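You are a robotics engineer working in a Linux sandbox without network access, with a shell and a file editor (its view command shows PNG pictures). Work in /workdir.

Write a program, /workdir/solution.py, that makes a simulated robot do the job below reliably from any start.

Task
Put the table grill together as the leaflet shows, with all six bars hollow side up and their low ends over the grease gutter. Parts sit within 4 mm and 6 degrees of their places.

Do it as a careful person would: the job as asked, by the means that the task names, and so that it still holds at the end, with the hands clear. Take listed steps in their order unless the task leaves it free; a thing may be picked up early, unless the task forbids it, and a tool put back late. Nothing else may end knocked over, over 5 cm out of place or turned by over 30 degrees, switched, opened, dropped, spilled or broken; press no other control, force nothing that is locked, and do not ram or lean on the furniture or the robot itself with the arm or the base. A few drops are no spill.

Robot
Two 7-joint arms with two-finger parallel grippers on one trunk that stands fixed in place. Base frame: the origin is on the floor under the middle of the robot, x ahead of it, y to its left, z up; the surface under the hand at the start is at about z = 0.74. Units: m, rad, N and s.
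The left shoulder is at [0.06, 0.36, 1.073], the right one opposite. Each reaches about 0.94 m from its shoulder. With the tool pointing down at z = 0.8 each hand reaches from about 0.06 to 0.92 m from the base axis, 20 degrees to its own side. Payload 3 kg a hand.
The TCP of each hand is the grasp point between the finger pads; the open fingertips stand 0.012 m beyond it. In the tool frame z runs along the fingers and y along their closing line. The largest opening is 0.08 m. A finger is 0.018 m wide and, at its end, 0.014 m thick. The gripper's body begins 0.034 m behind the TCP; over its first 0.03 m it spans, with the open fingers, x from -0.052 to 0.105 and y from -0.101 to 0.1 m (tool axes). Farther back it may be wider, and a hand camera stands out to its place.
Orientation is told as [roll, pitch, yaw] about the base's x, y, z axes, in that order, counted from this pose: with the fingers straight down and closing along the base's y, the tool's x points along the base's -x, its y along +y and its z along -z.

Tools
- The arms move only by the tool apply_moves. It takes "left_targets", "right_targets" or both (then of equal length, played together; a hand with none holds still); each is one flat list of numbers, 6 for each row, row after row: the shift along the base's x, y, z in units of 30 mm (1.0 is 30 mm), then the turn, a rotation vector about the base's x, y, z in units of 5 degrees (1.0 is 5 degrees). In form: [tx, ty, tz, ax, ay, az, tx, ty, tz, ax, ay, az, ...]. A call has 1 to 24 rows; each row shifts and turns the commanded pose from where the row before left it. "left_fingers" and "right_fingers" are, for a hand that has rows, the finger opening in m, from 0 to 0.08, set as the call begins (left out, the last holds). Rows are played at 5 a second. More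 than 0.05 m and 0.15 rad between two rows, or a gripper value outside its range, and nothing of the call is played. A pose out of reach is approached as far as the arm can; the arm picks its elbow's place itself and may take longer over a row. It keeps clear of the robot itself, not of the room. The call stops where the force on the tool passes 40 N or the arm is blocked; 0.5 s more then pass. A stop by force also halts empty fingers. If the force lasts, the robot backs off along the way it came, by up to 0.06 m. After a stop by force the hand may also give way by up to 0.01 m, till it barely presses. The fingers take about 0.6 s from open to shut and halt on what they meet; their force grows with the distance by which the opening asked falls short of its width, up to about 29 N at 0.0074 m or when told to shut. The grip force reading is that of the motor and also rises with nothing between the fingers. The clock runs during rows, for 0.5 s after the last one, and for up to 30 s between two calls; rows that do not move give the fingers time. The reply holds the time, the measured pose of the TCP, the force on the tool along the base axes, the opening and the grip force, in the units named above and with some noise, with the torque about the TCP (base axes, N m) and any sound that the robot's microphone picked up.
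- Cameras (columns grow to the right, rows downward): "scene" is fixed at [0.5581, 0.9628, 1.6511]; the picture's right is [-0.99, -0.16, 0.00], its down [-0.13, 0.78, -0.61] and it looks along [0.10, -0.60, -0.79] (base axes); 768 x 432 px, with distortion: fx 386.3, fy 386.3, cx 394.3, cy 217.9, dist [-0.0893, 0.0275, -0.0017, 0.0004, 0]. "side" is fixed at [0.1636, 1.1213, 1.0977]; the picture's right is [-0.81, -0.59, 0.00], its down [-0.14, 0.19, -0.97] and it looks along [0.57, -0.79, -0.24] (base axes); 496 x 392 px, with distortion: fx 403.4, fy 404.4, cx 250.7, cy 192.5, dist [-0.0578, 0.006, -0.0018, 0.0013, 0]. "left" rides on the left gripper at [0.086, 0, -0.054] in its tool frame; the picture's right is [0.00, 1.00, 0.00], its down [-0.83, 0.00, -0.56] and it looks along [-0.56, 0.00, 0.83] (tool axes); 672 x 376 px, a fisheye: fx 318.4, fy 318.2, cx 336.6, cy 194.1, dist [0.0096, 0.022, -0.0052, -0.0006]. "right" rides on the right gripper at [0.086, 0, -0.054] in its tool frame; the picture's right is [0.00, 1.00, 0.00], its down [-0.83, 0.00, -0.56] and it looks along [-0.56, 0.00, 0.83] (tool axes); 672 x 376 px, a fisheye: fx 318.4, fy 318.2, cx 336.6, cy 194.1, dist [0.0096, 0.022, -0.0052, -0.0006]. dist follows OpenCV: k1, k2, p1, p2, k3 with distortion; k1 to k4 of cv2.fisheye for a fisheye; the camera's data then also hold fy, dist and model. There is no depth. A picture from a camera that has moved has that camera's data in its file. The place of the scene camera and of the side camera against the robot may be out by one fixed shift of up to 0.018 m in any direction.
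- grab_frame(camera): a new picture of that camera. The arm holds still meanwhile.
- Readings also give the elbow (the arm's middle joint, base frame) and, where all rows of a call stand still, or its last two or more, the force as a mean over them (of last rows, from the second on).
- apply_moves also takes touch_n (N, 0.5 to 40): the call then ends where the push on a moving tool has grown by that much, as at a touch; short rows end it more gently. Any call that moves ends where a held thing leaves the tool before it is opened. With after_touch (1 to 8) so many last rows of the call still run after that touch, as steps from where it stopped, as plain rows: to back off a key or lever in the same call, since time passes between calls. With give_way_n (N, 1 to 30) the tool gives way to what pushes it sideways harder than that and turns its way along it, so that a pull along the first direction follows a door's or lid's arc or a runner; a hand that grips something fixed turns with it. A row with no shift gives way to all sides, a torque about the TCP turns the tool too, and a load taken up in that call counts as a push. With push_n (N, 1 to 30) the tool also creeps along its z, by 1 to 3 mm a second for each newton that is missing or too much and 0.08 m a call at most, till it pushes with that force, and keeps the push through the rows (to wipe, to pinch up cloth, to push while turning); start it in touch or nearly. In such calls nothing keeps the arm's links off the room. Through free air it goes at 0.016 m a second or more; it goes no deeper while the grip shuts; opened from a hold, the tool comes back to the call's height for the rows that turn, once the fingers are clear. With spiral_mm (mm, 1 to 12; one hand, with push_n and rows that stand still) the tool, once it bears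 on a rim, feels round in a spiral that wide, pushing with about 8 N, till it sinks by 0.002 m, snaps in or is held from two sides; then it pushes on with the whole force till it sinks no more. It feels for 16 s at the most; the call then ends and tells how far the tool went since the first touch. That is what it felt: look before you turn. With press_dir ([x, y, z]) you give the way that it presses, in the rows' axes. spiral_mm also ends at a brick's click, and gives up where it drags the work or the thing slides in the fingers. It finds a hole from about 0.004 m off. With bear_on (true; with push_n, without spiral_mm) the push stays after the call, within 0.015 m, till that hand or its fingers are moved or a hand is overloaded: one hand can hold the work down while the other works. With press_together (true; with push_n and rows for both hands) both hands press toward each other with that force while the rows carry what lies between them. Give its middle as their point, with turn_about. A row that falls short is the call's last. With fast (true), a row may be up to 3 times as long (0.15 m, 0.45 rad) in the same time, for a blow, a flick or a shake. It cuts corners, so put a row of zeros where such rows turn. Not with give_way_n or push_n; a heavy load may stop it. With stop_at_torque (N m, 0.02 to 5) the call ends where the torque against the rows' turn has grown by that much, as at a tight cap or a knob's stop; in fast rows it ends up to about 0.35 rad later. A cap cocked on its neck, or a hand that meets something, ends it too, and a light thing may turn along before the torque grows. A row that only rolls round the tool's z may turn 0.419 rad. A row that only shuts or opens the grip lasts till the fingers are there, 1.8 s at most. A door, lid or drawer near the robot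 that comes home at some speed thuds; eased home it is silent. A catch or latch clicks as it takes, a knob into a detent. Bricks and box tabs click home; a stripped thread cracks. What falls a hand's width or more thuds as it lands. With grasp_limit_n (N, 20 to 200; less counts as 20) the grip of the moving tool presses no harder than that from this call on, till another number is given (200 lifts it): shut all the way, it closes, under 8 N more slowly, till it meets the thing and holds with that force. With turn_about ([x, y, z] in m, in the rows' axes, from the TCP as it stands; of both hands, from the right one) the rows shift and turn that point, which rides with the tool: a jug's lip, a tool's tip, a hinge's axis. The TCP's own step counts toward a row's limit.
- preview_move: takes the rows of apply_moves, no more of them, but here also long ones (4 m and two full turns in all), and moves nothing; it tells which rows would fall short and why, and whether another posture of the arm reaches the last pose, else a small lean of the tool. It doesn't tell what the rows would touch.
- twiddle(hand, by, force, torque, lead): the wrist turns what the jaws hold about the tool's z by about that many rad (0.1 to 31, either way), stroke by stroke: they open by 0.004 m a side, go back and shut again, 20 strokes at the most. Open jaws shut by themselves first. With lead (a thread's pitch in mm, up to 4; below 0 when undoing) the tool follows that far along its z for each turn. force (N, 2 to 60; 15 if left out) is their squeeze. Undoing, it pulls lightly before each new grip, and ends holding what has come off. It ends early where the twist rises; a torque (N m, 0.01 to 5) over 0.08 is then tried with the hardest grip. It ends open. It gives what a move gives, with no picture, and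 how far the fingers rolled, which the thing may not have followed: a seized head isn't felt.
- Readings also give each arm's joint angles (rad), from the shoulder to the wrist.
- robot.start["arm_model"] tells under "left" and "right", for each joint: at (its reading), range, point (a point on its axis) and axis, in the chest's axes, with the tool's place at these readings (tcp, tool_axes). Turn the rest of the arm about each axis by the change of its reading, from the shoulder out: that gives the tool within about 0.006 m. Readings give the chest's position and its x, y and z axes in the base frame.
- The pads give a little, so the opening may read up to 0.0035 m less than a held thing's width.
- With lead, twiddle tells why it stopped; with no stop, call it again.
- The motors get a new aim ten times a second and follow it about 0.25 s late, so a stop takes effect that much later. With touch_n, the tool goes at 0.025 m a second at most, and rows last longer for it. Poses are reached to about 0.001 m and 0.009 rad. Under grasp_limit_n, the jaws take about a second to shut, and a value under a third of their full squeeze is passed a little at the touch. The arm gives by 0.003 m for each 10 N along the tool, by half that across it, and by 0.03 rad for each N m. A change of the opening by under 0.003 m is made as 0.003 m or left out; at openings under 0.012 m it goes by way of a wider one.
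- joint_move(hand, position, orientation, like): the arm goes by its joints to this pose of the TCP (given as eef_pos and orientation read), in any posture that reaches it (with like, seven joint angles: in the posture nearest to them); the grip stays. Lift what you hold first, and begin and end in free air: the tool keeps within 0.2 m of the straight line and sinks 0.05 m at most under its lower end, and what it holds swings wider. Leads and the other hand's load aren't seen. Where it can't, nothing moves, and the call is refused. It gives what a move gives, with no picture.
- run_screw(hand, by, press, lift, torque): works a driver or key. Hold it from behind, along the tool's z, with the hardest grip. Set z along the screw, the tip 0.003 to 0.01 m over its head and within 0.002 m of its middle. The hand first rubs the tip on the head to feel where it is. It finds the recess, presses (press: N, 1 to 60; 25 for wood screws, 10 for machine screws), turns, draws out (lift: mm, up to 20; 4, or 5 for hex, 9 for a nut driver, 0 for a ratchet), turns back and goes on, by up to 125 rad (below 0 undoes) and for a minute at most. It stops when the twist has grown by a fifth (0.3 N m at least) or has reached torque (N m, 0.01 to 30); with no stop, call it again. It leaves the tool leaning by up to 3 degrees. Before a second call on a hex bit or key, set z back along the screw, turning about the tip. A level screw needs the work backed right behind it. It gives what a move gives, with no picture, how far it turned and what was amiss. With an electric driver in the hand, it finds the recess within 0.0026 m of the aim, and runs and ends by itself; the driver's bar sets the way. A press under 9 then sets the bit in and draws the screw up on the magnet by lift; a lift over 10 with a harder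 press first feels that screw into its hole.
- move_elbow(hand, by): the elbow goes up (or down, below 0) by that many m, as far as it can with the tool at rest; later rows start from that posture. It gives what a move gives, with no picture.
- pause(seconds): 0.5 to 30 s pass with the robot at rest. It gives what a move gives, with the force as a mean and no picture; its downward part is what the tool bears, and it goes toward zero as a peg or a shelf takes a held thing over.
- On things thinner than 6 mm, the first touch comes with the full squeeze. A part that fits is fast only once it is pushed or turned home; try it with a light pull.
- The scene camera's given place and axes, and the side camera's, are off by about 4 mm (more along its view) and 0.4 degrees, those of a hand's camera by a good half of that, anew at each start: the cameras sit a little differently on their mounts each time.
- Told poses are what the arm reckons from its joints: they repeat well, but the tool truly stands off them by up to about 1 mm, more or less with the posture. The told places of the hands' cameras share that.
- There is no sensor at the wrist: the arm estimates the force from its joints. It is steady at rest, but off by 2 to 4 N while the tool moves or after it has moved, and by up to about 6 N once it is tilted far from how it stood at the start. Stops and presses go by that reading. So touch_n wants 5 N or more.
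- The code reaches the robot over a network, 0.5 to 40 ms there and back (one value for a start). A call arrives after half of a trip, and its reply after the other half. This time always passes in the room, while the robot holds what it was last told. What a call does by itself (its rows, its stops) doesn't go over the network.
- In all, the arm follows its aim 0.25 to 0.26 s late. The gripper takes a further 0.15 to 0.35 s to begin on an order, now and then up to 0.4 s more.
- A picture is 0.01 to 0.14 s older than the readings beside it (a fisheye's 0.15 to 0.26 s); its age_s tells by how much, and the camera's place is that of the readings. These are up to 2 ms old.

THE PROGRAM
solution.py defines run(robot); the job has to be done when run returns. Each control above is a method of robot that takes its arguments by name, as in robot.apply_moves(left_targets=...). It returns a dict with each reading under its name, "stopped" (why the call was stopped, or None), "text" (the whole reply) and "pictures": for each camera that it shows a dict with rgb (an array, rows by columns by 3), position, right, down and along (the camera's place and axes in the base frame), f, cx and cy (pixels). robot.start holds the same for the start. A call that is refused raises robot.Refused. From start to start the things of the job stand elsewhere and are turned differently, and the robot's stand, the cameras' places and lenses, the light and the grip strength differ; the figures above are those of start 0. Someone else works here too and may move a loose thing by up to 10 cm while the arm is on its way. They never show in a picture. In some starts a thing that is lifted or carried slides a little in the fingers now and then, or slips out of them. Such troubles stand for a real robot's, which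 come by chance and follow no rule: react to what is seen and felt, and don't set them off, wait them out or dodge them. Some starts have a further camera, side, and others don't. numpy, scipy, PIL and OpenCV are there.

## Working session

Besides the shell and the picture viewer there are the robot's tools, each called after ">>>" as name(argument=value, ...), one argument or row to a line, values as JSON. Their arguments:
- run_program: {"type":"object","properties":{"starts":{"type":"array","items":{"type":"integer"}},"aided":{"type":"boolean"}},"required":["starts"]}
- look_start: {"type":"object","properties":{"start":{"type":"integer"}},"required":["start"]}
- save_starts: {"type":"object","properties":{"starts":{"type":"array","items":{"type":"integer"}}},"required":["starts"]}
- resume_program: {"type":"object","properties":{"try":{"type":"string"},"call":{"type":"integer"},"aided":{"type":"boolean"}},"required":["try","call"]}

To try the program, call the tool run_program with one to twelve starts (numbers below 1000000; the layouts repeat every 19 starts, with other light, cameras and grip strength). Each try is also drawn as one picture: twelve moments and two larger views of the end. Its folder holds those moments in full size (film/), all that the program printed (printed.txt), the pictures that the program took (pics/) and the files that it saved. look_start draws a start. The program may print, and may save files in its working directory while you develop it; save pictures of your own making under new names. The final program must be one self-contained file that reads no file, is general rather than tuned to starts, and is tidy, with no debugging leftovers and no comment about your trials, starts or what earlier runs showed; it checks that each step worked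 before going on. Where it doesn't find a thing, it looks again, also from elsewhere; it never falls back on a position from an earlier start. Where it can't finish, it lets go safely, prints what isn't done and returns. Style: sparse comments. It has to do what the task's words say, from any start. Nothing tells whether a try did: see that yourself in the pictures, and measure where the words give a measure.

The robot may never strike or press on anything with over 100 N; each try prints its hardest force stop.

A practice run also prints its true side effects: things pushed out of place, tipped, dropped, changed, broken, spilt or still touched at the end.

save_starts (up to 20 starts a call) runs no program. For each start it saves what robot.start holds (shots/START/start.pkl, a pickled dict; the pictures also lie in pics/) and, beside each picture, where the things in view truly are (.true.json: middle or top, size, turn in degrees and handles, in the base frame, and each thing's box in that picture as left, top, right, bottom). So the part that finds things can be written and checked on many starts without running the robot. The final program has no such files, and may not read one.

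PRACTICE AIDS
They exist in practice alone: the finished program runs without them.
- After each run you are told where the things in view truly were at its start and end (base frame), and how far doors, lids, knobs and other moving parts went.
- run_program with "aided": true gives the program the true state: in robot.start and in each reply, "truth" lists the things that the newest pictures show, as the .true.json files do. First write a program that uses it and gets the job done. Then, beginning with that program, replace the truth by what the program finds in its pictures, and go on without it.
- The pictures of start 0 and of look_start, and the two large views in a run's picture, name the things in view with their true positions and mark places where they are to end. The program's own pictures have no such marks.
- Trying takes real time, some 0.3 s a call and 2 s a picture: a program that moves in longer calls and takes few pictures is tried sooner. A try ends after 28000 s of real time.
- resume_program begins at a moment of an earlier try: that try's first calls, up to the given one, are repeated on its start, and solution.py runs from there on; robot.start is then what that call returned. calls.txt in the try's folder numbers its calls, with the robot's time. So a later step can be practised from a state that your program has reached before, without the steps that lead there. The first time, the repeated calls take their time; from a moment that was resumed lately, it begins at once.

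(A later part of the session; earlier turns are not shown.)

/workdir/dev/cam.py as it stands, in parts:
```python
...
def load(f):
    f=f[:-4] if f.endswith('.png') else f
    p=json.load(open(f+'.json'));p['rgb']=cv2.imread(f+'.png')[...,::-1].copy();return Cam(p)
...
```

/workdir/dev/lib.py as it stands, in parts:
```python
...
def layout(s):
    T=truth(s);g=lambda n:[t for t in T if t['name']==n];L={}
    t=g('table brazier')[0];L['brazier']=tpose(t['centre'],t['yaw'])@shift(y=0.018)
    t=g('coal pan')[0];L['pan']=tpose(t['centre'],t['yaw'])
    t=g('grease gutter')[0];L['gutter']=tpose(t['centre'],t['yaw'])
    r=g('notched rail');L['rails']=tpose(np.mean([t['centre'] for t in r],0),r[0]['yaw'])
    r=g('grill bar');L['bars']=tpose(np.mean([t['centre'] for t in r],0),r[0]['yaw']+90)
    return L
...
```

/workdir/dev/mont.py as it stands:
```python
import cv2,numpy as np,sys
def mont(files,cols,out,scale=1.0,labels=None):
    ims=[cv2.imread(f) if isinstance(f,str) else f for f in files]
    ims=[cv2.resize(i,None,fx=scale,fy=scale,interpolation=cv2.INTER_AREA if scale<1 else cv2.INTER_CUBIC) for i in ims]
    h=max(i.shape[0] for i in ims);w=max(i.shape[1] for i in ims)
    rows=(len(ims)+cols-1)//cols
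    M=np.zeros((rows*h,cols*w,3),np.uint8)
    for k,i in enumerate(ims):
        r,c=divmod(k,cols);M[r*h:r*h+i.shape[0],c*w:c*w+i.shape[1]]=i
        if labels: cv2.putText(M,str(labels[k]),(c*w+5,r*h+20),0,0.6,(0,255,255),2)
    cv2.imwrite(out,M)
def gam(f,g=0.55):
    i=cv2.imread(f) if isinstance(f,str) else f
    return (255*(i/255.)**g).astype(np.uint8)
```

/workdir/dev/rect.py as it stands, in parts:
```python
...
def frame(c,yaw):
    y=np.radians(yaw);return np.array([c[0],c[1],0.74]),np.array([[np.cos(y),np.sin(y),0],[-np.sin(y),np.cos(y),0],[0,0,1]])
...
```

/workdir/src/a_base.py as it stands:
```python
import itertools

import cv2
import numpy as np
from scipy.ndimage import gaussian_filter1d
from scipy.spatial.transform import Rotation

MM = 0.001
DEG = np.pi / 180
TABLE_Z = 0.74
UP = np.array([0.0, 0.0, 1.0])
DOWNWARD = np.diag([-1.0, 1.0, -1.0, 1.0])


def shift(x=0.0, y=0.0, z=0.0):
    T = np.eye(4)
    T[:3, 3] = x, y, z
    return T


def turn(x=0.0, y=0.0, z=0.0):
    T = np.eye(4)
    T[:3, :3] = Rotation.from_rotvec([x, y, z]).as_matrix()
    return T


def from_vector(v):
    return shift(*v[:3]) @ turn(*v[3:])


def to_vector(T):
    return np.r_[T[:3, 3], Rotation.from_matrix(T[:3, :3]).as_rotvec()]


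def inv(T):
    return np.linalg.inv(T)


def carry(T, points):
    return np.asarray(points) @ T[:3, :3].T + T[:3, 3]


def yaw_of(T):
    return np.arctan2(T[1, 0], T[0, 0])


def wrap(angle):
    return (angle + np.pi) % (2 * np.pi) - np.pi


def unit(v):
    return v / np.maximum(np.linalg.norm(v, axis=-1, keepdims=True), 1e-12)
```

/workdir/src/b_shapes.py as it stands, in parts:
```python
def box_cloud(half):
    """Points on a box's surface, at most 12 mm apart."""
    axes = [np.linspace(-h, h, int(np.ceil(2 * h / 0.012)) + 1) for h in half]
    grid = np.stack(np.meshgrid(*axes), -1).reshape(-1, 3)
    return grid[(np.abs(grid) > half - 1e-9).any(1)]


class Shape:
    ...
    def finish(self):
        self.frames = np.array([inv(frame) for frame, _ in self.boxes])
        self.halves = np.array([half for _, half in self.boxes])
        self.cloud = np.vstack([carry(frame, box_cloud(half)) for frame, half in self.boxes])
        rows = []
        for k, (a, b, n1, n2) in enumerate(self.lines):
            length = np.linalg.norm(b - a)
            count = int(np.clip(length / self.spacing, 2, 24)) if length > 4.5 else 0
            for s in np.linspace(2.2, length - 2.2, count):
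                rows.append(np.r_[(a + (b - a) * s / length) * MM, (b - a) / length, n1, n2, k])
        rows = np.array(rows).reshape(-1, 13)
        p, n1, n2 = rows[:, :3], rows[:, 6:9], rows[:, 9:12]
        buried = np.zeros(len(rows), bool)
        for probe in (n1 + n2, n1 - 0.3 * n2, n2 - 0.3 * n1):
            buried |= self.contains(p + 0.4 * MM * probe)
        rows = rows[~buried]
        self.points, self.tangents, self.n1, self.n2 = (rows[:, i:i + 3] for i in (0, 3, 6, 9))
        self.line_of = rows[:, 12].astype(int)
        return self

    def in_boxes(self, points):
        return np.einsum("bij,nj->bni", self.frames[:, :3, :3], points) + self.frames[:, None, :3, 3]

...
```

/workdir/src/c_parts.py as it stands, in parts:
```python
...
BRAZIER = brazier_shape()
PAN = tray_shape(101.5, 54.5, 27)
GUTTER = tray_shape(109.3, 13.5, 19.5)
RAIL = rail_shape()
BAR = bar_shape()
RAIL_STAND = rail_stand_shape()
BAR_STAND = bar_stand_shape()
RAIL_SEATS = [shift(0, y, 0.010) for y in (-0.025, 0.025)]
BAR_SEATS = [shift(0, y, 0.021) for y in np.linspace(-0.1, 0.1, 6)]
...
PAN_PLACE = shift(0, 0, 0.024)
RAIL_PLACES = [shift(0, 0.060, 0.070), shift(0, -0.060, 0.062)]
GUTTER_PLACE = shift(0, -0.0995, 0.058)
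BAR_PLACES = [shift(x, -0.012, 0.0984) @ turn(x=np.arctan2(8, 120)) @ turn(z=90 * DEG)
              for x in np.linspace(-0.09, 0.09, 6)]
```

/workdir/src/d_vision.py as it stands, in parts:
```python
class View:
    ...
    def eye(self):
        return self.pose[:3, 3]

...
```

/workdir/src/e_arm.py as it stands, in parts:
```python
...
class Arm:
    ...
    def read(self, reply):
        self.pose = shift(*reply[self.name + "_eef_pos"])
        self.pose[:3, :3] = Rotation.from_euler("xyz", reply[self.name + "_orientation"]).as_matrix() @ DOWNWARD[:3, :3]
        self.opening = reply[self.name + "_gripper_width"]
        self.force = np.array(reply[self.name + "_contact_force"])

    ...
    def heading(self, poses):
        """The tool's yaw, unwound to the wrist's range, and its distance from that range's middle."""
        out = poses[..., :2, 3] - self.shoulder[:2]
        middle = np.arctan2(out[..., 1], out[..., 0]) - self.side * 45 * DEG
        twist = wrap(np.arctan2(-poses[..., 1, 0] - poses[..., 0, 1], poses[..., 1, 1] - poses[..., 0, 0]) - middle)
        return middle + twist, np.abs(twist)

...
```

View /workdir/dev/m1.png

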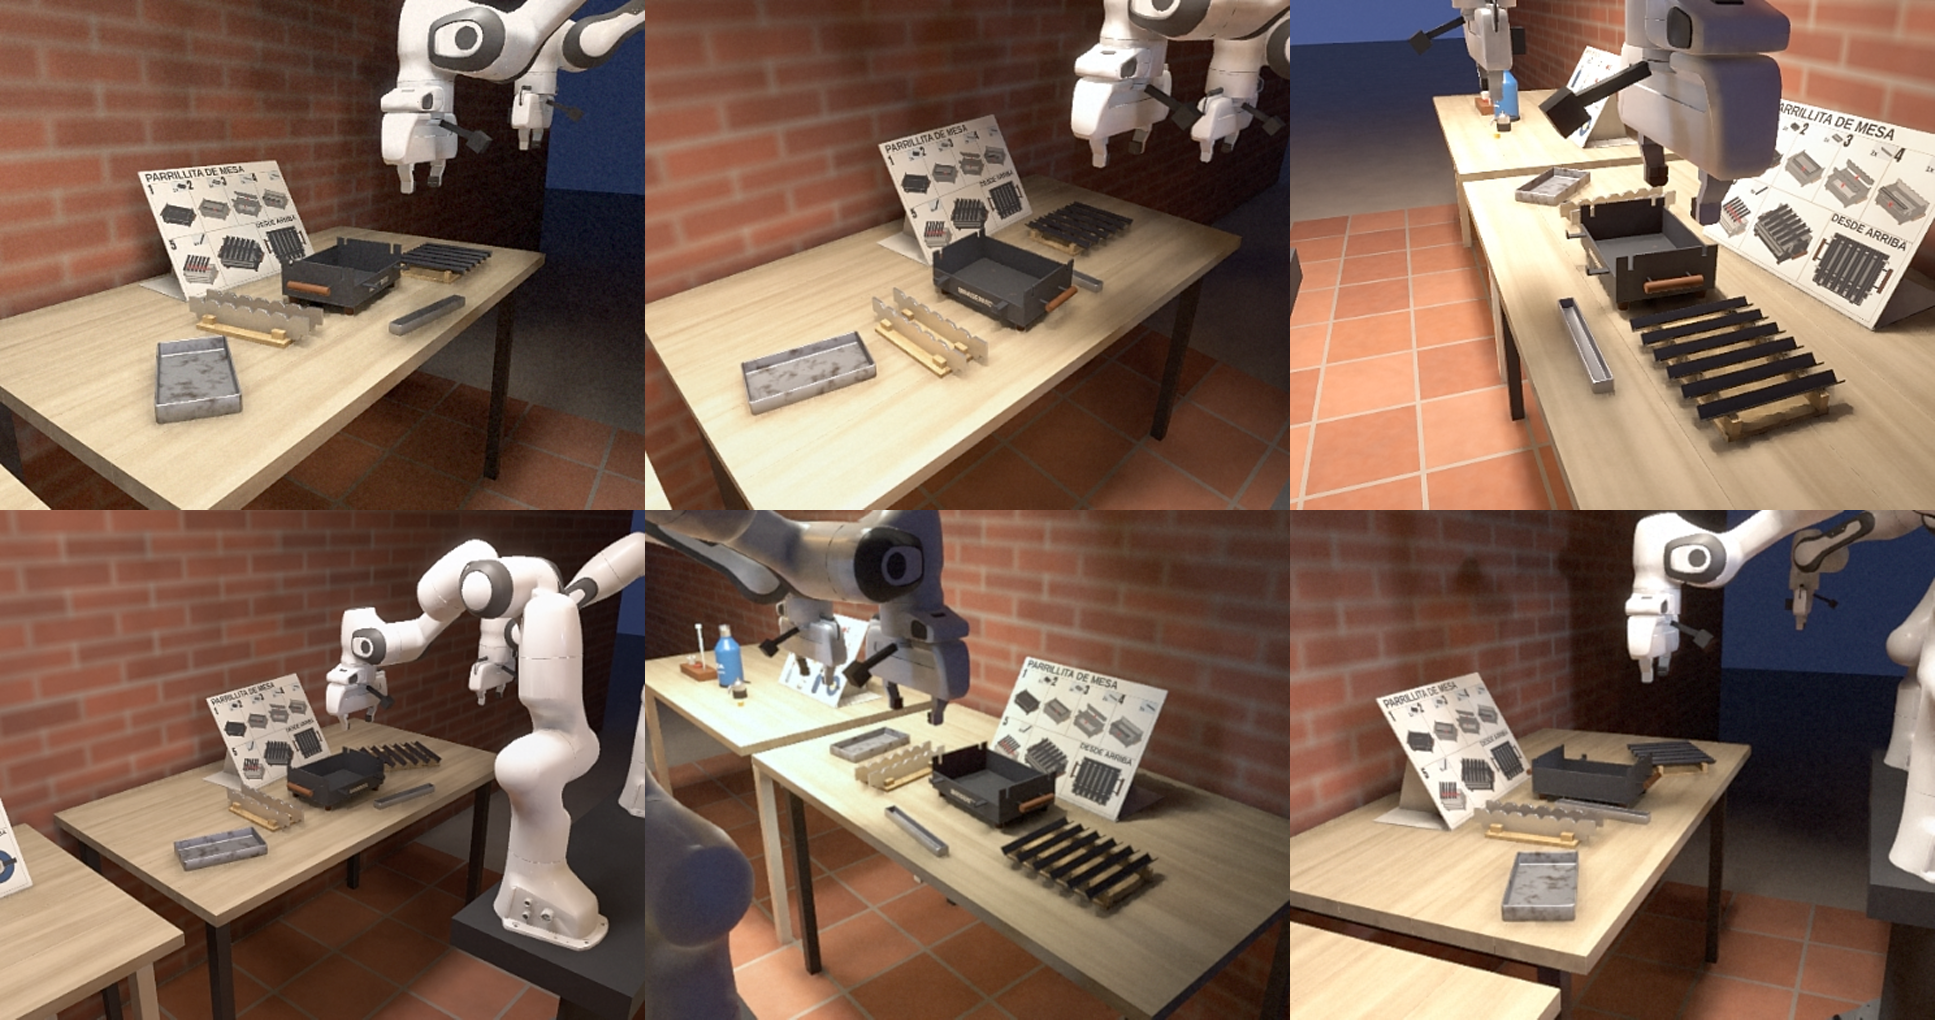

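```bash
cd /workdir; python3 - <<'E'
import re
p='src/b_shapes.py';s=open(p).read()
s=s.replace('''    """Points on a box's surface, at most 12 mm apart."""
    axes = [np.linspace(-h, h, int(np.ceil(2 * h / 0.012)) + 1) for h in half]
    grid = np.stack(np.meshgrid(*axes), -1).reshape(-1, 3)
    return grid[(np.abs(grid) > half - 1e-9).any(1)]
''','''    """Points on a box's surface."""
    axes = [np.linspace(-h, h, int(np.ceil(2 * h / spacing)) + 1) for h in half]
    grid = np.stack(np.meshgrid(*axes), -1).reshape(-1, 3)
    return grid[(np.abs(grid) > half - 1e-9).any(1)]
''').replace('def box_cloud(half):','def box_cloud(half, spacing):')
s=s.replace('''        self.cloud = np.vstack([carry(frame, box_cloud(half)) for frame, half in self.boxes])
''','')
s=s.replace('''    def in_boxes(self''','''    @functools.cached_property
    def cloud(self):
        return np.vstack([carry(frame, box_cloud(half, 3.5 * MM)) for frame, half in self.boxes])

    def in_boxes(self''')
open(p,'w').write(s)
p='src/a_base.py';s=open(p).read()
s=s.replace('import itertools','import functools\nimport itertools').replace('from scipy.spatial','from scipy.optimize import linear_sum_assignment\nfrom scipy.spatial')
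s=s.replace('''    return np.asarray(points) @ T[:3, :3].T + T[:3, 3]
''','''    if T.ndim > 2:
        return points @ T[..., :3, :3].swapaxes(-1, -2) + T[..., None, :3, 3]
    return np.asarray(points) @ T[:3, :3].T + T[:3, 3]
''')
open(p,'w').write(s)
E
cat > src/f_scene.py <<'E'
def hand_cloud(opening, slim=False):
    """Points on the hand's underside, in the tool frame. Slim fingers stand for ones that go into a narrow gap."""
    def patch(xs, ys, z):
        return [(x, y, z) for x in xs for y in ys]

    gap = opening / 2 / MM
    points = []
    for z, across in ((10, [7] if slim else [1, 7, 13]), (-12, [12 if slim else 15]), (-24, [18 if slim else 21])):
        points += patch((-8, 0, 8), [side * (gap + y) for y in across for side in (-1, 1)], z)
    points += patch(np.linspace(-24, 24, 7), np.linspace(-100, 100, 27), -34)
    points += patch((-32, 32), np.linspace(-104, 104, 14), -42) + patch((-24, 0, 24), (-106, 106), -44)
    points += patch((-54,), np.linspace(-30, 30, 9), -50)
    points += patch(np.linspace(70, 110, 6), np.linspace(-20, 20, 6), -42)
    return np.array(points) * MM


class Relief:
    """The height of a set of shapes over the ground plane of their frame."""

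    CELL = 0.002

    def __init__(self, items, ground=0.0):
        points = np.vstack([carry(pose, shape.cloud) for shape, pose in items])
        self.low = points[:, :2].min(0) - 4 * self.CELL
        cells = np.round((points[:, :2] - self.low) / self.CELL).astype(int)
        heights = np.full(cells.max(0) + 5, ground, np.float32)
        np.maximum.at(heights, tuple(cells.T), points[:, 2])
        self.heights = cv2.dilate(heights, np.ones((3, 3)))

    def overlap(self, poses, cloud):
        """How far the cloud would have to rise from each pose to come clear."""
        points = carry(poses, cloud)
        cells = np.clip(((points[..., :2] - self.low) / self.CELL + 0.5).astype(int), 0, np.array(self.heights.shape) - 1)
        return (self.heights[cells[..., 0], cells[..., 1]] - points[..., 2]).max(-1)


class Kind:
    """A sort of part: the ways to hold it, and its places in the brazier's frame."""

    def __init__(self, name, shape, places, walls, tip, gap, width, drop):
        self.name, self.shape, self.places = name, shape, places
        self.gap, self.width, self.drop = gap * MM, width * MM, drop * MM
        self.hand, self.slim_hand = hand_cloud(self.gap), hand_cloud(self.gap, slim=True)
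        half = shape.points[:, 0].max()
        own = Relief([(shape, np.eye(4))], -1.0)
        self.grips, self.costs = [], []
        for x, y, tilt in itertools.product(np.arange(-0.084, 0.085, 0.012), walls, range(-30, 31, 10)):
            grip = shift(x, y * MM, tip * MM) @ turn(y=tilt * DEG) @ DOWNWARD @ shift(z=-0.01)
            if abs(x) < half - 0.02 and own.overlap(grip, self.hand[self.hand[:, 2] < -0.03]) < -3 * MM:
                self.grips.append(grip)
                self.costs.append((x / 0.06) ** 2 + (tilt / 25) ** 2 + 0.5 * (half + x > 0.078))
        self.grips, self.costs = np.array(self.grips), np.array(self.costs)


PAN_KIND = Kind("coal pan", PAN, [PAN_PLACE], (-54, 54), tip=13, gap=12, width=1.5, drop=4)
RAIL_KIND = Kind("rail", RAIL, RAIL_PLACES, (0,), tip=20, gap=18, width=6, drop=2)
GUTTER_KIND = Kind("gutter", GUTTER, [GUTTER_PLACE], (-13, 13), tip=9, gap=10, width=1.5, drop=4)
BAR_KIND = Kind("bar", BAR, BAR_PLACES, (0,), tip=8, gap=27, width=24, drop=12)
KINDS = [PAN_KIND, RAIL_KIND, GUTTER_KIND, BAR_KIND]
HALF_TURNS = np.array([np.eye(4), turn(z=np.pi)])


class Thing:
    """Something that lies on the table, or in its seat on a carrier: a stand, the brazier or a hand."""

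    def __init__(self, name, shape, seat, carrier=None, kind=None):
        self.name, self.shape, self.seat, self.carrier, self.kind = name, shape, seat, carrier, kind
        self.place = None

    @property
    def pose(self):
        return self.seat if self.carrier is None else self.carrier.pose @ self.seat

    def put(self, pose, carrier=None):
        self.seat, self.carrier = pose if carrier is None else inv(carrier.pose) @ pose, carrier
E
cd dev; cat > t7.py <<'E'
from lib import *
for k in KINDS: print(k.name,len(k.grips),len(k.hand),len(k.shape.cloud))
E
time OMP_NUM_THREADS=1 python3 t7.py
```

```text
coal pan 154 298 7134
rail 75 298 2502
gutter 176 298 3168
bar 84 298 1344
real	0m0.864s
user	0m0.681s
sys	0m0.102s
```

```bash
cd /workdir; cat >> src/f_scene.py <<'E'


class Scene:
    """What is known of the things on the table."""

    def __init__(self, front, brazier, bars, rails, pan, gutter):
        self.front = front
        self.brazier = Thing("brazier", BRAZIER, brazier)
        self.stands = [Thing("rail stand", RAIL_STAND, rails), Thing("bar stand", BAR_STAND, bars)]
        self.parts = [Thing("coal pan", PAN, pan, None, PAN_KIND)]
        self.parts += [Thing("rail", RAIL, seat, self.stands[0], RAIL_KIND) for seat in RAIL_SEATS]
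        self.parts += [Thing("gutter", GUTTER, gutter, None, GUTTER_KIND)]
        self.parts += [Thing("bar", BAR, seat, self.stands[1], BAR_KIND) for seat in BAR_SEATS]
        self.things = [self.brazier] + self.stands + self.parts

    def todo(self, kind=None):
        return [part for part in self.parts if part.place is None and kind in (None, part.kind)]

    def free_places(self, kind):
        return sorted(set(range(len(kind.places))) - {part.place for part in self.parts if part.kind is kind})

    def riders(self, carrier):
        return [part for part in self.parts if part.carrier is carrier]

    def loose(self):
        """The things that stay behind when the brazier is moved."""
        return self.stands + [part for part in self.parts if part.carrier in [None] + self.stands]

    def relief(self, things):
        return Relief([(thing.shape, thing.pose) for thing in things], TABLE_Z)

    def inside_edge(self, points):
        return (points[..., 0] - self.front[0] - self.front[1] * points[..., 1]).min(-1)
E
cat > src/g_plan.py <<'E'
def outline(x, y, z, centre=(0, 0)):
    return box_cloud(np.array([x, y, 0]) * MM, 0.012) + np.array([*centre, z]) * MM


FOOTPRINT = np.vstack([outline(124, 89, 1), outline(160, 51, 46), outline(115, 20, 48, (0, -105))])
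FEET = outline(106, 70, 0)
PINCHES = [shift(x * MM, y * MM, z * MM) @ turn(z=yaw * DEG) @ DOWNWARD
           for x, y, z, yaw in [(0, -81, 55, 0), (0, 81, 72, 0), (-116, 0, 90, 90), (116, 0, 90, 90)]]


@functools.lru_cache(None)
def built_up(kind, without=None):
    """The brazier's relief with the parts up to this kind in their places."""
    return Relief([(BRAZIER, np.eye(4))] + [(k.shape, place) for k in KINDS[:KINDS.index(kind) + 1]
                                            for i, place in enumerate(k.places) if (k, i) != (kind, without)])


@functools.lru_cache(None)
def placings(kind, place):
    """Tool poses for a place, in the brazier's frame, and the cost of having to let go above it."""
    tools = kind.places[place] @ HALF_TURNS[:, None] @ kind.grips
    rise = built_up(kind, place).overlap(tools, kind.hand)
    return tools, np.where(rise < kind.drop, np.clip(rise + 2 * MM, 0, None) * 100, np.inf)


def strain(arm, tools):
    """A cost that grows near the arm's limits and is infinite beyond them."""
    slack, twist = arm.slack(tools), arm.heading(tools)[1]
    cost = np.clip(1 - slack / 0.02, 0, 1) ** 2 + 0.2 * (twist / arm.TWIST) ** 2
    return np.where((slack > 0) & (twist < arm.TWIST), cost, np.inf)


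class Planner:
    """Chooses arms and grips, and where the brazier has to stand for them."""

    BLOCKED = 100.0
    DRAG = 3.0
    CLEARING = 4.0

    def __init__(self, scene, arms):
        self.scene, self.arms = scene, arms
        self.gutter = next((part for part in scene.todo(GUTTER_KIND) if part.carrier is None), None)
        self.reliefs = {}

    def around(self, part):
        if part not in self.reliefs:
            later = KINDS[KINDS.index(part.kind):] + [None]
            self.reliefs[part] = self.scene.relief([t for t in self.scene.loose() if t is not part and t.kind in later])
        return self.reliefs[part]

    def pick_costs(self, part, pose, brazier):
        """Costs by arm, half turn and grip."""
        kind = part.kind
        tools = pose @ HALF_TURNS[:, None] @ kind.grips
        costs = np.array([strain(arm, tools) for arm in self.arms])
        near = np.isfinite(costs).any(0)
        overlap = np.zeros(near.shape)
        overlap[near] = np.maximum(self.around(part).overlap(tools[near], kind.slim_hand),
                                   built_up(kind, 0).overlap(inv(brazier) @ tools[near], kind.slim_hand))
        return np.where(overlap < -1 * MM, costs, np.inf)

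    def place_costs(self, kind, place, brazier):
        tools, costs = placings(kind, place)
        return np.array([strain(arm, brazier @ tools) + costs + kind.costs for arm in self.arms])

    def pairing(self, kind, brazier):
        """Pairs the parts of a kind with its free places: a list of (cost, part, place)."""
        parts, places = self.scene.todo(kind), self.scene.free_places(kind)
        picks = [self.pick_costs(part, part.pose, brazier).min(1) for part in parts]
        puts = [self.place_costs(kind, place, brazier).min(1) for place in places]
        table = np.array([[min((a + b).min(), self.BLOCKED) for b in puts] for a in picks]).reshape(len(parts), len(places))
        return [(table[i, j], parts[i], places[j]) for i, j in zip(*linear_sum_assignment(table))]

    def drag(self, goal):
        """The best (cost, arm, grip) for sliding the brazier to the goal."""
        brazier = self.scene.brazier.pose
        way = unit(inv(brazier)[:2, :2] @ (goal - brazier)[:2, 3])
        options = [(np.inf, None, None)]
        for arm, grip in itertools.product(self.arms, self.pinches):
            lever = abs(grip[0, 3] * way[1] - grip[1, 3] * way[0])
            options.append((strain(arm, np.array([brazier, goal]) @ grip).max() + (lever / 0.07) ** 2, arm, grip))
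        return min(options, key=lambda option: option[0])

    @functools.cached_property
    def pinches(self):
        scene = self.scene
        riders = scene.riders(scene.brazier)
        grips = PINCHES + [part.seat @ shift(x, 0, 0.032) @ DOWNWARD for part in riders
                           if part.kind is RAIL_KIND and part.place is not None for x in np.arange(-0.09, 0.1, 0.018)]
        grips = np.array([grip @ half for grip in grips for half in HALF_TURNS])
        relief = scene.relief(scene.loose() + [scene.brazier] + riders)
        return grips[relief.overlap(scene.brazier.pose @ grips, hand_cloud(0.016, slim=True)) < 0]

    def sweep(self, goal):
        start = self.scene.brazier.pose
        return np.linspace(start, goal, int(np.linalg.norm(goal - start) / 0.01) + 2)[1:]

    def judge(self, goal, in_the_way):
        """The cost of the rest of the job with the brazier at the goal, and whether the gutter must be set aside."""
        total, clear = 0.0, False
        for rank, kind in enumerate(KINDS):
            costs = [cost for cost, _, _ in self.pairing(kind, goal)]
            if kind is GUTTER_KIND and self.gutter:
                aside = min(self.place_costs(kind, 0, goal).min(), self.BLOCKED) + self.CLEARING
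                clear = in_the_way or aside < costs[0]
                costs = [aside] if clear else costs
            total += sum(cost * (1 if cost < self.BLOCKED else 7 ** (3 - rank)) for cost in costs)
        return total, clear

    def stations(self):
        """Places for the brazier, the best first: (cost, pose, whether the gutter must be set aside)."""
        scene, here = self.scene, self.scene.brazier.pose
        fixed = scene.relief([thing for thing in scene.loose() if thing is not self.gutter])
        gutter = self.gutter and scene.relief([self.gutter])
        cost, clear = self.judge(here, False)
        found = [(cost, here, clear)]
        for dx, dy in itertools.product(np.arange(-0.28, 0.03, 0.02), np.arange(-0.16, 0.17, 0.02)):
            goal, length = shift(dx, dy) @ here, np.hypot(dx, dy)
            if length < 0.03 or scene.inside_edge(carry(goal, FEET)) < 0.03:
                continue
            if fixed.overlap(self.sweep(goal), FOOTPRINT).max() > 0:
                continue
            effort = self.DRAG + 5 * length + self.drag(goal)[0]
            if effort < cost:
                rest, clear = self.judge(goal, gutter and gutter.overlap(self.sweep(goal), FOOTPRINT).max() > 0)
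                found.append((effort + rest, goal, clear))
        return sorted(found, key=lambda station: station[0])
E
cd dev; cat >> lib.py <<'E'
class FakeRobot:
    def __init__(s,n): s.start=pickle.load(open(f'/workdir/shots/{n}/start.pkl','rb'))
EDGE={4:.57,5:.57,9:.57,10:.57,7:.62}
def truescene(s):
    L=layout(s);return Scene((EDGE.get(s,.52),0),L['brazier'],L['bars'],L['rails'],L['pan'],L['gutter'])
E
cat > t8.py <<'E'
from lib import *
np.set_printoptions(suppress=True,precision=3,linewidth=200)
for s in map(int,sys.argv[1:]):
    R=FakeRobot(s);arms=[Arm(R,'left'),Arm(R,'right')];S=truescene(s);t0=time.time();P=Planner(S,arms);st=P.stations()
    c,g,cl=st[0];here=[x[0] for x in st if x[1] is S.brazier.pose][0]
    print(s,'n',len(st),'here %.1f best %.1f'%(here,c),'move',(g-S.brazier.pose)[:2,3],'->',g[:2,3],'clear',cl,'t %.1f'%(time.time()-t0),' | '.join(' '.join('%.1f'%x[0] for x in P.pairing(k,g)) for k in KINDS))
E
OMP_NUM_THREADS=1 python3 t8.py $(seq 0 18)
```

```text
0 n 48 here 10.8 best 10.8 move [0. 0.] -> [0.785 0.218] clear False t 2.2 0.3 | 0.5 0.9 | 0.5 | 2.0 1.6 1.3 1.0 1.0 1.5
1 n 58 here 218.7 best 20.4 move [-0.08 -0.08] -> [0.674 0.132] clear True t 1.9 0.4 | 0.6 0.6 | 100.0 | 1.0 1.0 1.0 2.8 1.5 2.9
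2 n 38 here 110.4 best 15.4 move [-0.04  0.04] -> [0.726 0.204] clear False t 1.6 0.4 | 0.9 0.5 | 0.4 | 2.0 1.3 1.0 2.2 1.5 1.3
3 n 51 here 17.1 best 17.1 move [0. 0.] -> [0.768 0.167] clear False t 2.1 0.4 | 0.5 0.9 | 0.4 | 3.0 1.3 3.0 2.8 1.5 3.5
4 n 48 here 14.1 best 13.7 move [-0.04 -0.04] -> [0.756 0.177] clear False t 2.0 0.3 | 0.5 0.5 | 0.4 | 1.8 1.2 1.3 1.3 1.1 1.3
5 n 1 here 39215.3 best 39215.3 move [0. 0.] -> [0.861 0.011] clear False t 0.2 100.0 | 100.0 1.5 | 0.4 | 3.8 2.9 1.8 1.4 1.3 2.2
6 n 58 here 4910.7 best 15.8 move [-0.04 -0.04] -> [0.767 0.131] clear False t 2.8 0.4 | 0.5 1.0 | 2.9 | 1.2 1.4 1.0 1.2 1.1 1.1
7 n 1 here 44121.5 best 44121.5 move [0. 0.] -> [0.917 0.103] clear False t 0.2 100.0 | 100.0 100.0 | 0.4 | 4.5 3.6 4.7 3.5 2.6 2.1
8 n 85 here 113.9 best 12.3 move [-0.12 -0.06] -> [0.661 0.159] clear False t 4.4 0.4 | 0.5 0.6 | 0.5 | 1.0 1.0 1.0 1.1 1.0 1.2
9 n 51 here 4913.1 best 13.5 move [-0.08 -0.02] -> [0.751 0.042] clear False t 2.3 0.4 | 1.2 0.5 | 0.8 | 1.0 1.0 1.0 1.0 1.1 2.0
10 n 50 here 39910.3 best 18.7 move [-0.1 -0. ] -> [0.705 0.224] clear True t 2.2 0.5 | 0.5 0.5 | 100.0 | 1.4 1.8 1.6 1.5 1.5 1.5
11 n 56 here 10.8 best 10.8 move [0. 0.] -> [0.755 0.09 ] clear False t 2.6 0.3 | 0.5 1.0 | 0.4 | 2.3 1.6 1.4 1.1 1.1 1.1
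12 n 39 here 4911.2 best 14.5 move [-0.06  0.02] -> [0.761 0.248] clear False t 1.9 1.0 | 0.7 0.6 | 0.4 | 2.1 2.0 1.3 1.0 1.0 1.1
13 n 56 here 4910.4 best 12.2 move [-0.1  -0.04] -> [0.736 0.064] clear False t 3.4 0.4 | 0.5 0.7 | 0.7 | 1.0 1.0 1.0 1.0 1.1 1.1
14 n 28 here 9.2 best 9.2 move [0. 0.] -> [0.761 0.165] clear False t 1.3 0.3 | 1.1 0.5 | 0.4 | 1.4 1.3 1.1 1.0 1.0 1.1
15 n 60 here 111.9 best 15.9 move [-0.06  0.02] -> [0.708 0.151] clear False t 2.9 0.4 | 0.6 0.5 | 0.8 | 1.6 1.2 1.0 2.2 1.3 2.6
16 n 63 here 4908.6 best 13.9 move [-0.04  0.02] -> [0.787 0.256] clear False t 2.4 0.4 | 1.6 0.5 | 0.5 | 1.8 1.3 1.0 1.0 1.0 1.0
17 n 53 here 4910.2 best 14.5 move [-0.06 -0.  ] -> [0.727 0.051] clear False t 2.9 0.3 | 1.3 0.7 | 2.3 | 1.3 1.0 1.0 1.0 1.0 1.0
18 n 62 here 4919.1 best 16.6 move [-0.16 -0.02] -> [0.671 0.049] clear True t 2.6 0.8 | 0.5 0.5 | 100.0 | 1.1 1.1 1.1 1.1 1.1 1.1
```

```bash
cd /workdir; python3 - <<'E'
p='src/g_plan.py';s=open(p).read()
s=s.replace('''PINCHES = [shift(x * MM, y * MM, z * MM) @ turn(z=yaw * DEG) @ DOWNWARD
           for x, y, z, yaw in [(0, -81, 55, 0), (0, 81, 72, 0), (-116, 0, 90, 90), (116, 0, 90, 90)]]
''','''GUTTER_ROOM = outline(135, 40, 1)
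PINCHES = [shift(x * MM, y * MM, z * MM) @ turn(z=yaw * DEG) @ turn(x=lean * DEG) @ DOWNWARD for lean in (0, -14, 14)
           for x, y, z, yaw in [(0, -81, 57, 0), (-35, -81, 57, 0), (35, -81, 57, 0), (0, 81, 72, 0),
                                (-116, 0, 90, 90), (116, 0, 90, 90)]]
''')
s=s.replace('''            options.append((strain(arm, np.array([brazier, goal]) @ grip).max() + (lever / 0.07) ** 2, arm, grip))
''','''            cost = strain(arm, np.array([brazier, goal]) @ grip).max() + (lever / 0.07) ** 2 + 50 * (1 + grip[2, 2])
            options.append((cost, arm, grip))
''')
s=s.replace('''    def pick_costs(self, part, pose, brazier):
        """Costs by arm, half turn and grip."""
        kind = part.kind
''','''    def pick_costs(self, kind, pose, around, brazier):
        """Costs by arm, half turn and grip."""
''').replace('self.around(part).overlap','around.overlap').replace('self.pick_costs(part, part.pose, brazier)','self.pick_costs(kind, part.pose, self.around(part), brazier)')
s=s.replace('''                aside = min(self.place_costs(kind, 0, goal).min(), self.BLOCKED) + self.CLEARING
''','''                if goal is not self.scene.brazier.pose:
                    overshot = shift(*0.012 * unit((self.gutter.pose - goal)[:2, 3])) @ goal
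                    costs = [max(costs[0], self.pairing(kind, overshot)[0][0])]
                aside = min(self.place_costs(kind, 0, goal).min(), self.BLOCKED) + self.CLEARING
''')
s=s.replace('''np.arange(-0.28, 0.03, 0.02), np.arange(-0.16, 0.17, 0.02)):
            goal, length = shift(dx, dy) @ here, np.hypot(dx, dy)
            if length < 0.03 or scene.inside_edge(carry(goal, FEET)) < 0.03:
''','''np.arange(-0.28, 0.09, 0.02), np.arange(-0.16, 0.17, 0.02)):
            goal, length = shift(dx, dy) @ here, np.hypot(dx, dy)
            if length < 0.03 or not 0.03 < scene.inside_edge(carry(goal, FEET)) < 0.2:
''')
s+='''
    def transfer(self, part, pick_costs, place_costs):
        """The best (cost, arm, grip in the part's frame, half turn at the place)."""
        total = pick_costs[:, :, None] + place_costs[:, None]
        arm, before, after, grip = np.unravel_index(total.argmin(), total.shape)
        return total.min(), self.arms[arm], HALF_TURNS[before] @ part.kind.grips[grip], HALF_TURNS[before ^ after]

    def next_step(self):
        """The next part with its place, arm, grip and seat in the brazier, or None if none can be done from here."""
        scene, brazier = self.scene, self.scene.brazier.pose
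        kind = scene.todo()[0].kind
        pairs = [pair for pair in self.pairing(kind, brazier) if pair[0] < self.BLOCKED]
        if not pairs:
            return None
        _, part, place = min(pairs, key=lambda pair: (scene.neighbours(pair[1]), pair[0]))
        picks = self.pick_costs(kind, part.pose, self.around(part), brazier)
        _, arm, grip, half = self.transfer(part, picks, self.place_costs(kind, place, brazier))
        return part, place, arm, grip, kind.places[place] @ half

    def set_aside(self, goal):
        """Arm, grip and a free spot for the gutter, from which it can be hung once the brazier is at the goal."""
        scene, gutter, here = self.scene, self.gutter, self.scene.brazier.pose
        others = [(thing.shape, thing.pose) for thing in scene.loose() if thing is not gutter]
        around = Relief(others, TABLE_Z)
        taken = Relief(others + [(BRAZIER, pose) for pose in (here, (here + goal) / 2, goal)], TABLE_Z)
        picks = self.pick_costs(GUTTER_KIND, gutter.pose, around, here)
        hangs = self.place_costs(GUTTER_KIND, 0, goal)
        span = [thing.pose[1, 3] for thing in scene.things]
        options = [(np.inf, None)]
        for x, y, yaw in itertools.product(scene.front[0] + np.arange(0.05, 0.26, 0.03),
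                                           np.arange(min(span), max(span), 0.03), (0, 45, 90, 135)):
            spot = shift(x, y, TABLE_Z) @ turn(z=yaw * DEG)
            if scene.inside_edge(carry(spot, GUTTER.points)) < 0.035 or taken.overlap(spot, GUTTER_ROOM) > 0:
                continue
            puts = self.pick_costs(GUTTER_KIND, spot, around, here) + GUTTER_KIND.costs
            cost, arm, grip, half = self.transfer(gutter, picks, puts)
            overshot = shift(*0.02 * unit((spot - goal)[:2, 3])) @ goal
            cost += self.transfer(gutter, self.pick_costs(GUTTER_KIND, spot, around, overshot), hangs)[0]
            options.append((cost + 2 * np.linalg.norm((spot - gutter.pose)[:2, 3]), (arm, grip, spot @ half)))
        return min(options, key=lambda option: option[0])[1]
'''
open(p,'w').write(s)
p='src/f_scene.py';s=open(p).read()
s=s.replace('''    def loose(self):''','''    def neighbours(self, part):
        return sum(np.linalg.norm((other.pose - part.pose)[:3, 3]) < 0.045 for other in self.parts) - 1

    def loose(self):''')
open(p,'w').write(s)
E
cd dev; cat > t8.py <<'E'
from lib import *
np.set_printoptions(suppress=True,precision=3,linewidth=200)
for s in map(int,sys.argv[1:]):
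    R=FakeRobot(s);arms=[Arm(R,'left'),Arm(R,'right')];S=truescene(s);t0=time.time();P=Planner(S,arms);st=P.stations()
    c,g,cl=st[0];here=[x[0] for x in st if x[1] is S.brazier.pose][0]
    out=f'{s} n {len(st)} here {here:.1f} best {c:.1f} move {(g-S.brazier.pose)[:2,3]} -> {g[:2,3]}'
    if g is not S.brazier.pose:
        d=P.drag(g);out+=f' drag {d[0]:.1f} {d[1].name} {(d[2][:3,3]/MM).round()} lean {np.degrees(np.arccos(-d[2][2,2])):.0f}'
    if cl:
        r=P.set_aside(g)
        if r is None: out+=' NO SPOT'
        else: out+=f' aside {r[0].name} {r[2][:2,3]} {yaw_of(r[2])/DEG:.0f}';S.parts[3].put(r[2])
    S.brazier.put(g);out+=f' t {time.time()-t0:.1f}\n    '
    while S.todo():
        n=Planner(S,arms).next_step()
        if n is None: out+=' STUCK';break
        part,place,arm,grip,seat=n
        G=grip if grip[1,1]>0 else HALF_TURNS[1]@grip
        tip=G@shift(z=0.01)
        out+=f' {part.name[0]}{place}{arm.name[0].upper()}({tip[0,3]/MM:.0f},{np.degrees(np.arctan2(-G[0,2],-G[2,2])):.0f})'
        part.carrier,part.seat,part.place=S.brazier,seat,place
    print(out,flush=True)
for k in KINDS:
    for j in range(len(k.places)):
        t,c=placings(k,j);print(k.name,j,np.isfinite(c).sum(),c.size,c.min())
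E
OMP_NUM_THREADS=1 python3 t8.py $(seq 0 18)
```

```text
0 n 44 here 10.8 best 10.8 move [0. 0.] -> [0.785 0.218] t 2.9
     c0L(-24,10) r1L(-0,-0) r0L(-12,-10) g0L(-0,-0) b0L(-48,-0) b4L(-24,-0) b3L(-24,-0) b2L(-36,-0) b1L(-36,-10) b5R(-24,-20)
1 n 80 here 218.7 best 19.9 move [-0.08 -0.08] -> [0.674 0.132] drag 0.4 left [-35. -81.  57.] lean 0 NO SPOT t 4.2
     c0L(-24,10) r1L(-0,-0) r0L(-0,-0) STUCK
2 n 38 here 110.4 best 14.9 move [-0.04  0.04] -> [0.726 0.204] drag 0.2 left [-35. -81.  57.] lean 0 t 2.2
     c0L(-24,10) r0L(-0,-0) r1L(24,-10) g0R(-36,-0) b2L(-36,-0) b1L(-36,-10) b3R(-48,-10) b4R(-24,-10) b5R(-24,-0) b0L(-36,-20)
3 n 51 here 17.1 best 17.1 move [0. 0.] -> [0.768 0.167] t 3.1
     c0L(-24,10) r1L(-0,-0) r0L(-12,-10) g0R(-36,-0) b2R(-60,-20) b5R(-36,-0) b1L(-60,-20) b0L(-60,-20) b4R(-24,-10) b3R(-12,-20)
4 n 55 here 14.1 best 13.4 move [-0.04 -0.04] -> [0.756 0.177] drag 0.2 left [ 35. -81.  57.] lean 0 t 3.5
     c0L(-24,10) r1L(-0,-0) r0L(-0,-0) g0L(-36,-0) b1L(-36,-0) b2L(-24,-0) b0L(-36,-0) b4R(-24,-10) b5R(-36,-0) b3R(-48,-10)
5 n 56 here 39215.3 best 16.7 move [-0.16  0.04] -> [0.701 0.051] drag 0.5 left [-35. -81.  57.] lean 0 aside right [ 0.62  -0.254] 90 t 3.2
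     c0L(12,-10) r1L(-0,-0) r0L(12,-0) g0R(-36,-0) b5R(-24,-0) b2R(-24,-0) b4R(-24,-0) b3R(-24,-0) b1R(-24,-0) b0R(-24,-0)
6 n 52 here 4910.7 best 15.4 move [-0.04 -0.06] -> [0.767 0.111] drag 0.5 left [ 35. -81.  57.] lean 0 t 3.4
     c0L(-24,10) r1L(-0,-0) r0L(-60,-10) g0L(-84,-10) b1L(-36,-0) b0L(-36,-0) b2L(-24,-0) b4R(-24,-0) b5R(-24,-0) b3R(-24,-10)
7 n 49 here 44121.5 best 21.8 move [-0.18  0.02] -> [0.737 0.123] drag 1.5 left [  0. -81.  57.] lean 14 aside left [0.67  0.437] -90 t 3.1
     c0L(-0,-0) r0L(-0,-10) r1L(-24,20) g0L(-36,-0) b3R(-36,-0) b1R(-24,-20) b2R(-24,-10) b4R(-24,-0) b5R(-24,-0) b0L(-48,-20)
8 n 96 here 113.9 best 12.0 move [-0.06 -0.08] -> [0.721 0.139] drag 0.1 left [-35. -81.  57.] lean 0 t 6.5
     c0L(-24,10) r0L(-0,-0) r1L(-0,-0) g0L(-36,-0) b2R(-24,-0) b1R(-24,-0) b0R(-24,-0) b3L(-24,-0) b4L(-24,-0) b5L(-24,-0)
9 n 49 here 4913.1 best 14.2 move [-0.08 -0.02] -> [0.751 0.042] drag 0.0 left [  0. -81.  57.] lean 0 t 2.9
     c0L(-24,10) r1L(-0,-0) r0L(-36,-10) g0L(-48,-10) b3R(-24,-0) b4R(-24,-0) b5R(-24,-0) b2R(-24,-0) b1R(-24,-0) b0R(-60,-0)
10 n 59 here 39910.3 best 18.7 move [-0.1 -0. ] -> [0.705 0.224] drag 0.1 left [ 0. 81. 72.] lean 0 NO SPOT t 3.9
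     c0L(-24,10) r1L(-0,-0) r0L(-0,-0) STUCK
11 n 56 here 10.8 best 10.8 move [0. 0.] -> [0.755 0.09 ] t 3.4
     c0L(-24,10) r1L(-0,-0) r0L(-24,-10) g0R(-36,-0) b5R(-24,-0) b4R(-24,-0) b3R(-24,-0) b2R(-24,-10) b1R(-36,-10) b0R(-36,-20)
12 n 33 here 4911.2 best 14.4 move [-0.06  0.02] -> [0.761 0.248] drag 0.0 left [-35. -81.  57.] lean 0 t 2.1
     c0L(24,10) r1L(-12,-0) r0L(-24,-0) g0L(-36,-0) b4L(-24,-0) b3L(-24,-0) b2L(-24,-0) b1L(-24,-10) b0L(-48,-10) b5R(-24,-20)
13 n 35 here 4910.4 best 12.6 move [-0.08 -0.04] -> [0.756 0.064] drag 0.0 left [ 35. -81.  57.] lean 0 t 2.2
     c0L(-24,10) r1L(-0,-0) r0L(-60,-10) g0L(-36,-0) b3R(-24,-0) b4R(-24,-0) b5R(-24,-0) b2R(-24,-0) b0L(-24,-0) b1L(-24,-0)
14 n 28 here 9.2 best 9.2 move [0. 0.] -> [0.761 0.165] t 2.0
     c0L(-24,10) r1L(-0,-0) r0L(-60,-0) g0R(-36,-0) b5R(-24,-0) b2L(-24,-0) b3L(-24,-0) b1L(-24,-0) b0L(-24,-10) b4R(-24,-10)
15 n 69 here 111.9 best 16.5 move [-0.1   0.02] -> [0.668 0.151] drag 0.1 right [116.   0.  90.] lean 0 t 4.4
     c0L(-24,10) r1L(-0,-0) r0L(-0,-0) g0L(-84,-20) b2R(-36,-10) b5R(-24,-0) b4R(-24,-0) b3R(-24,-0) b1L(-24,-10) b0L(-72,-0)
16 n 55 here 4908.6 best 16.0 move [-0.18  0.02] -> [0.647 0.256] drag 0.0 left [  0. -81.  57.] lean 0 aside left [0.57  0.569] 90 t 3.0
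     c0L(-24,10) r0L(-0,-0) r1L(12,-0) g0L(-36,-0) b3L(-24,-0) b2L(-24,-0) b1L(-24,-0) b0L(-24,-0) b5R(-24,-0) b4R(-24,-0)
17 n 49 here 4910.2 best 14.5 move [-0.06 -0.04] -> [0.727 0.011] drag 0.1 right [ 35. -81.  57.] lean 0 t 3.6
     c0L(-24,10) r1L(-0,-0) r0L(-24,-10) g0L(-48,-10) b2R(-24,-0) b4R(-24,-0) b3R(-24,-0) b1R(-24,-0) b0R(-24,-0) b5R(-72,-0)
18 n 51 here 4919.1 best 16.4 move [-0.14 -0.04] -> [0.691 0.029] drag 0.0 left [ 35. -81.  57.] lean 0 aside left [ 0.57  -0.217] 90 t 3.4
     c0L(-24,10) r0L(-0,-0) r1L(-0,-0) g0L(-36,-0) b4R(-24,-0) b5R(-24,-0) b1R(-24,-0) b3R(-24,-0) b2R(-24,-0) b0R(-24,-0)
coal pan 0 98 308 0.0
rail 0 150 150 0.0
rail 1 150 150 0.0
gutter 0 194 352 0.0
bar 0 168 168 0.7828545826461167
bar 1 168 168 0.7828545826461167
bar 2 168 168 0.7828545826461167
bar 3 168 168 0.7828545826461167
bar 4 168 168 0.7828545826461167
bar 5 168 168 0.7828545826461167
```

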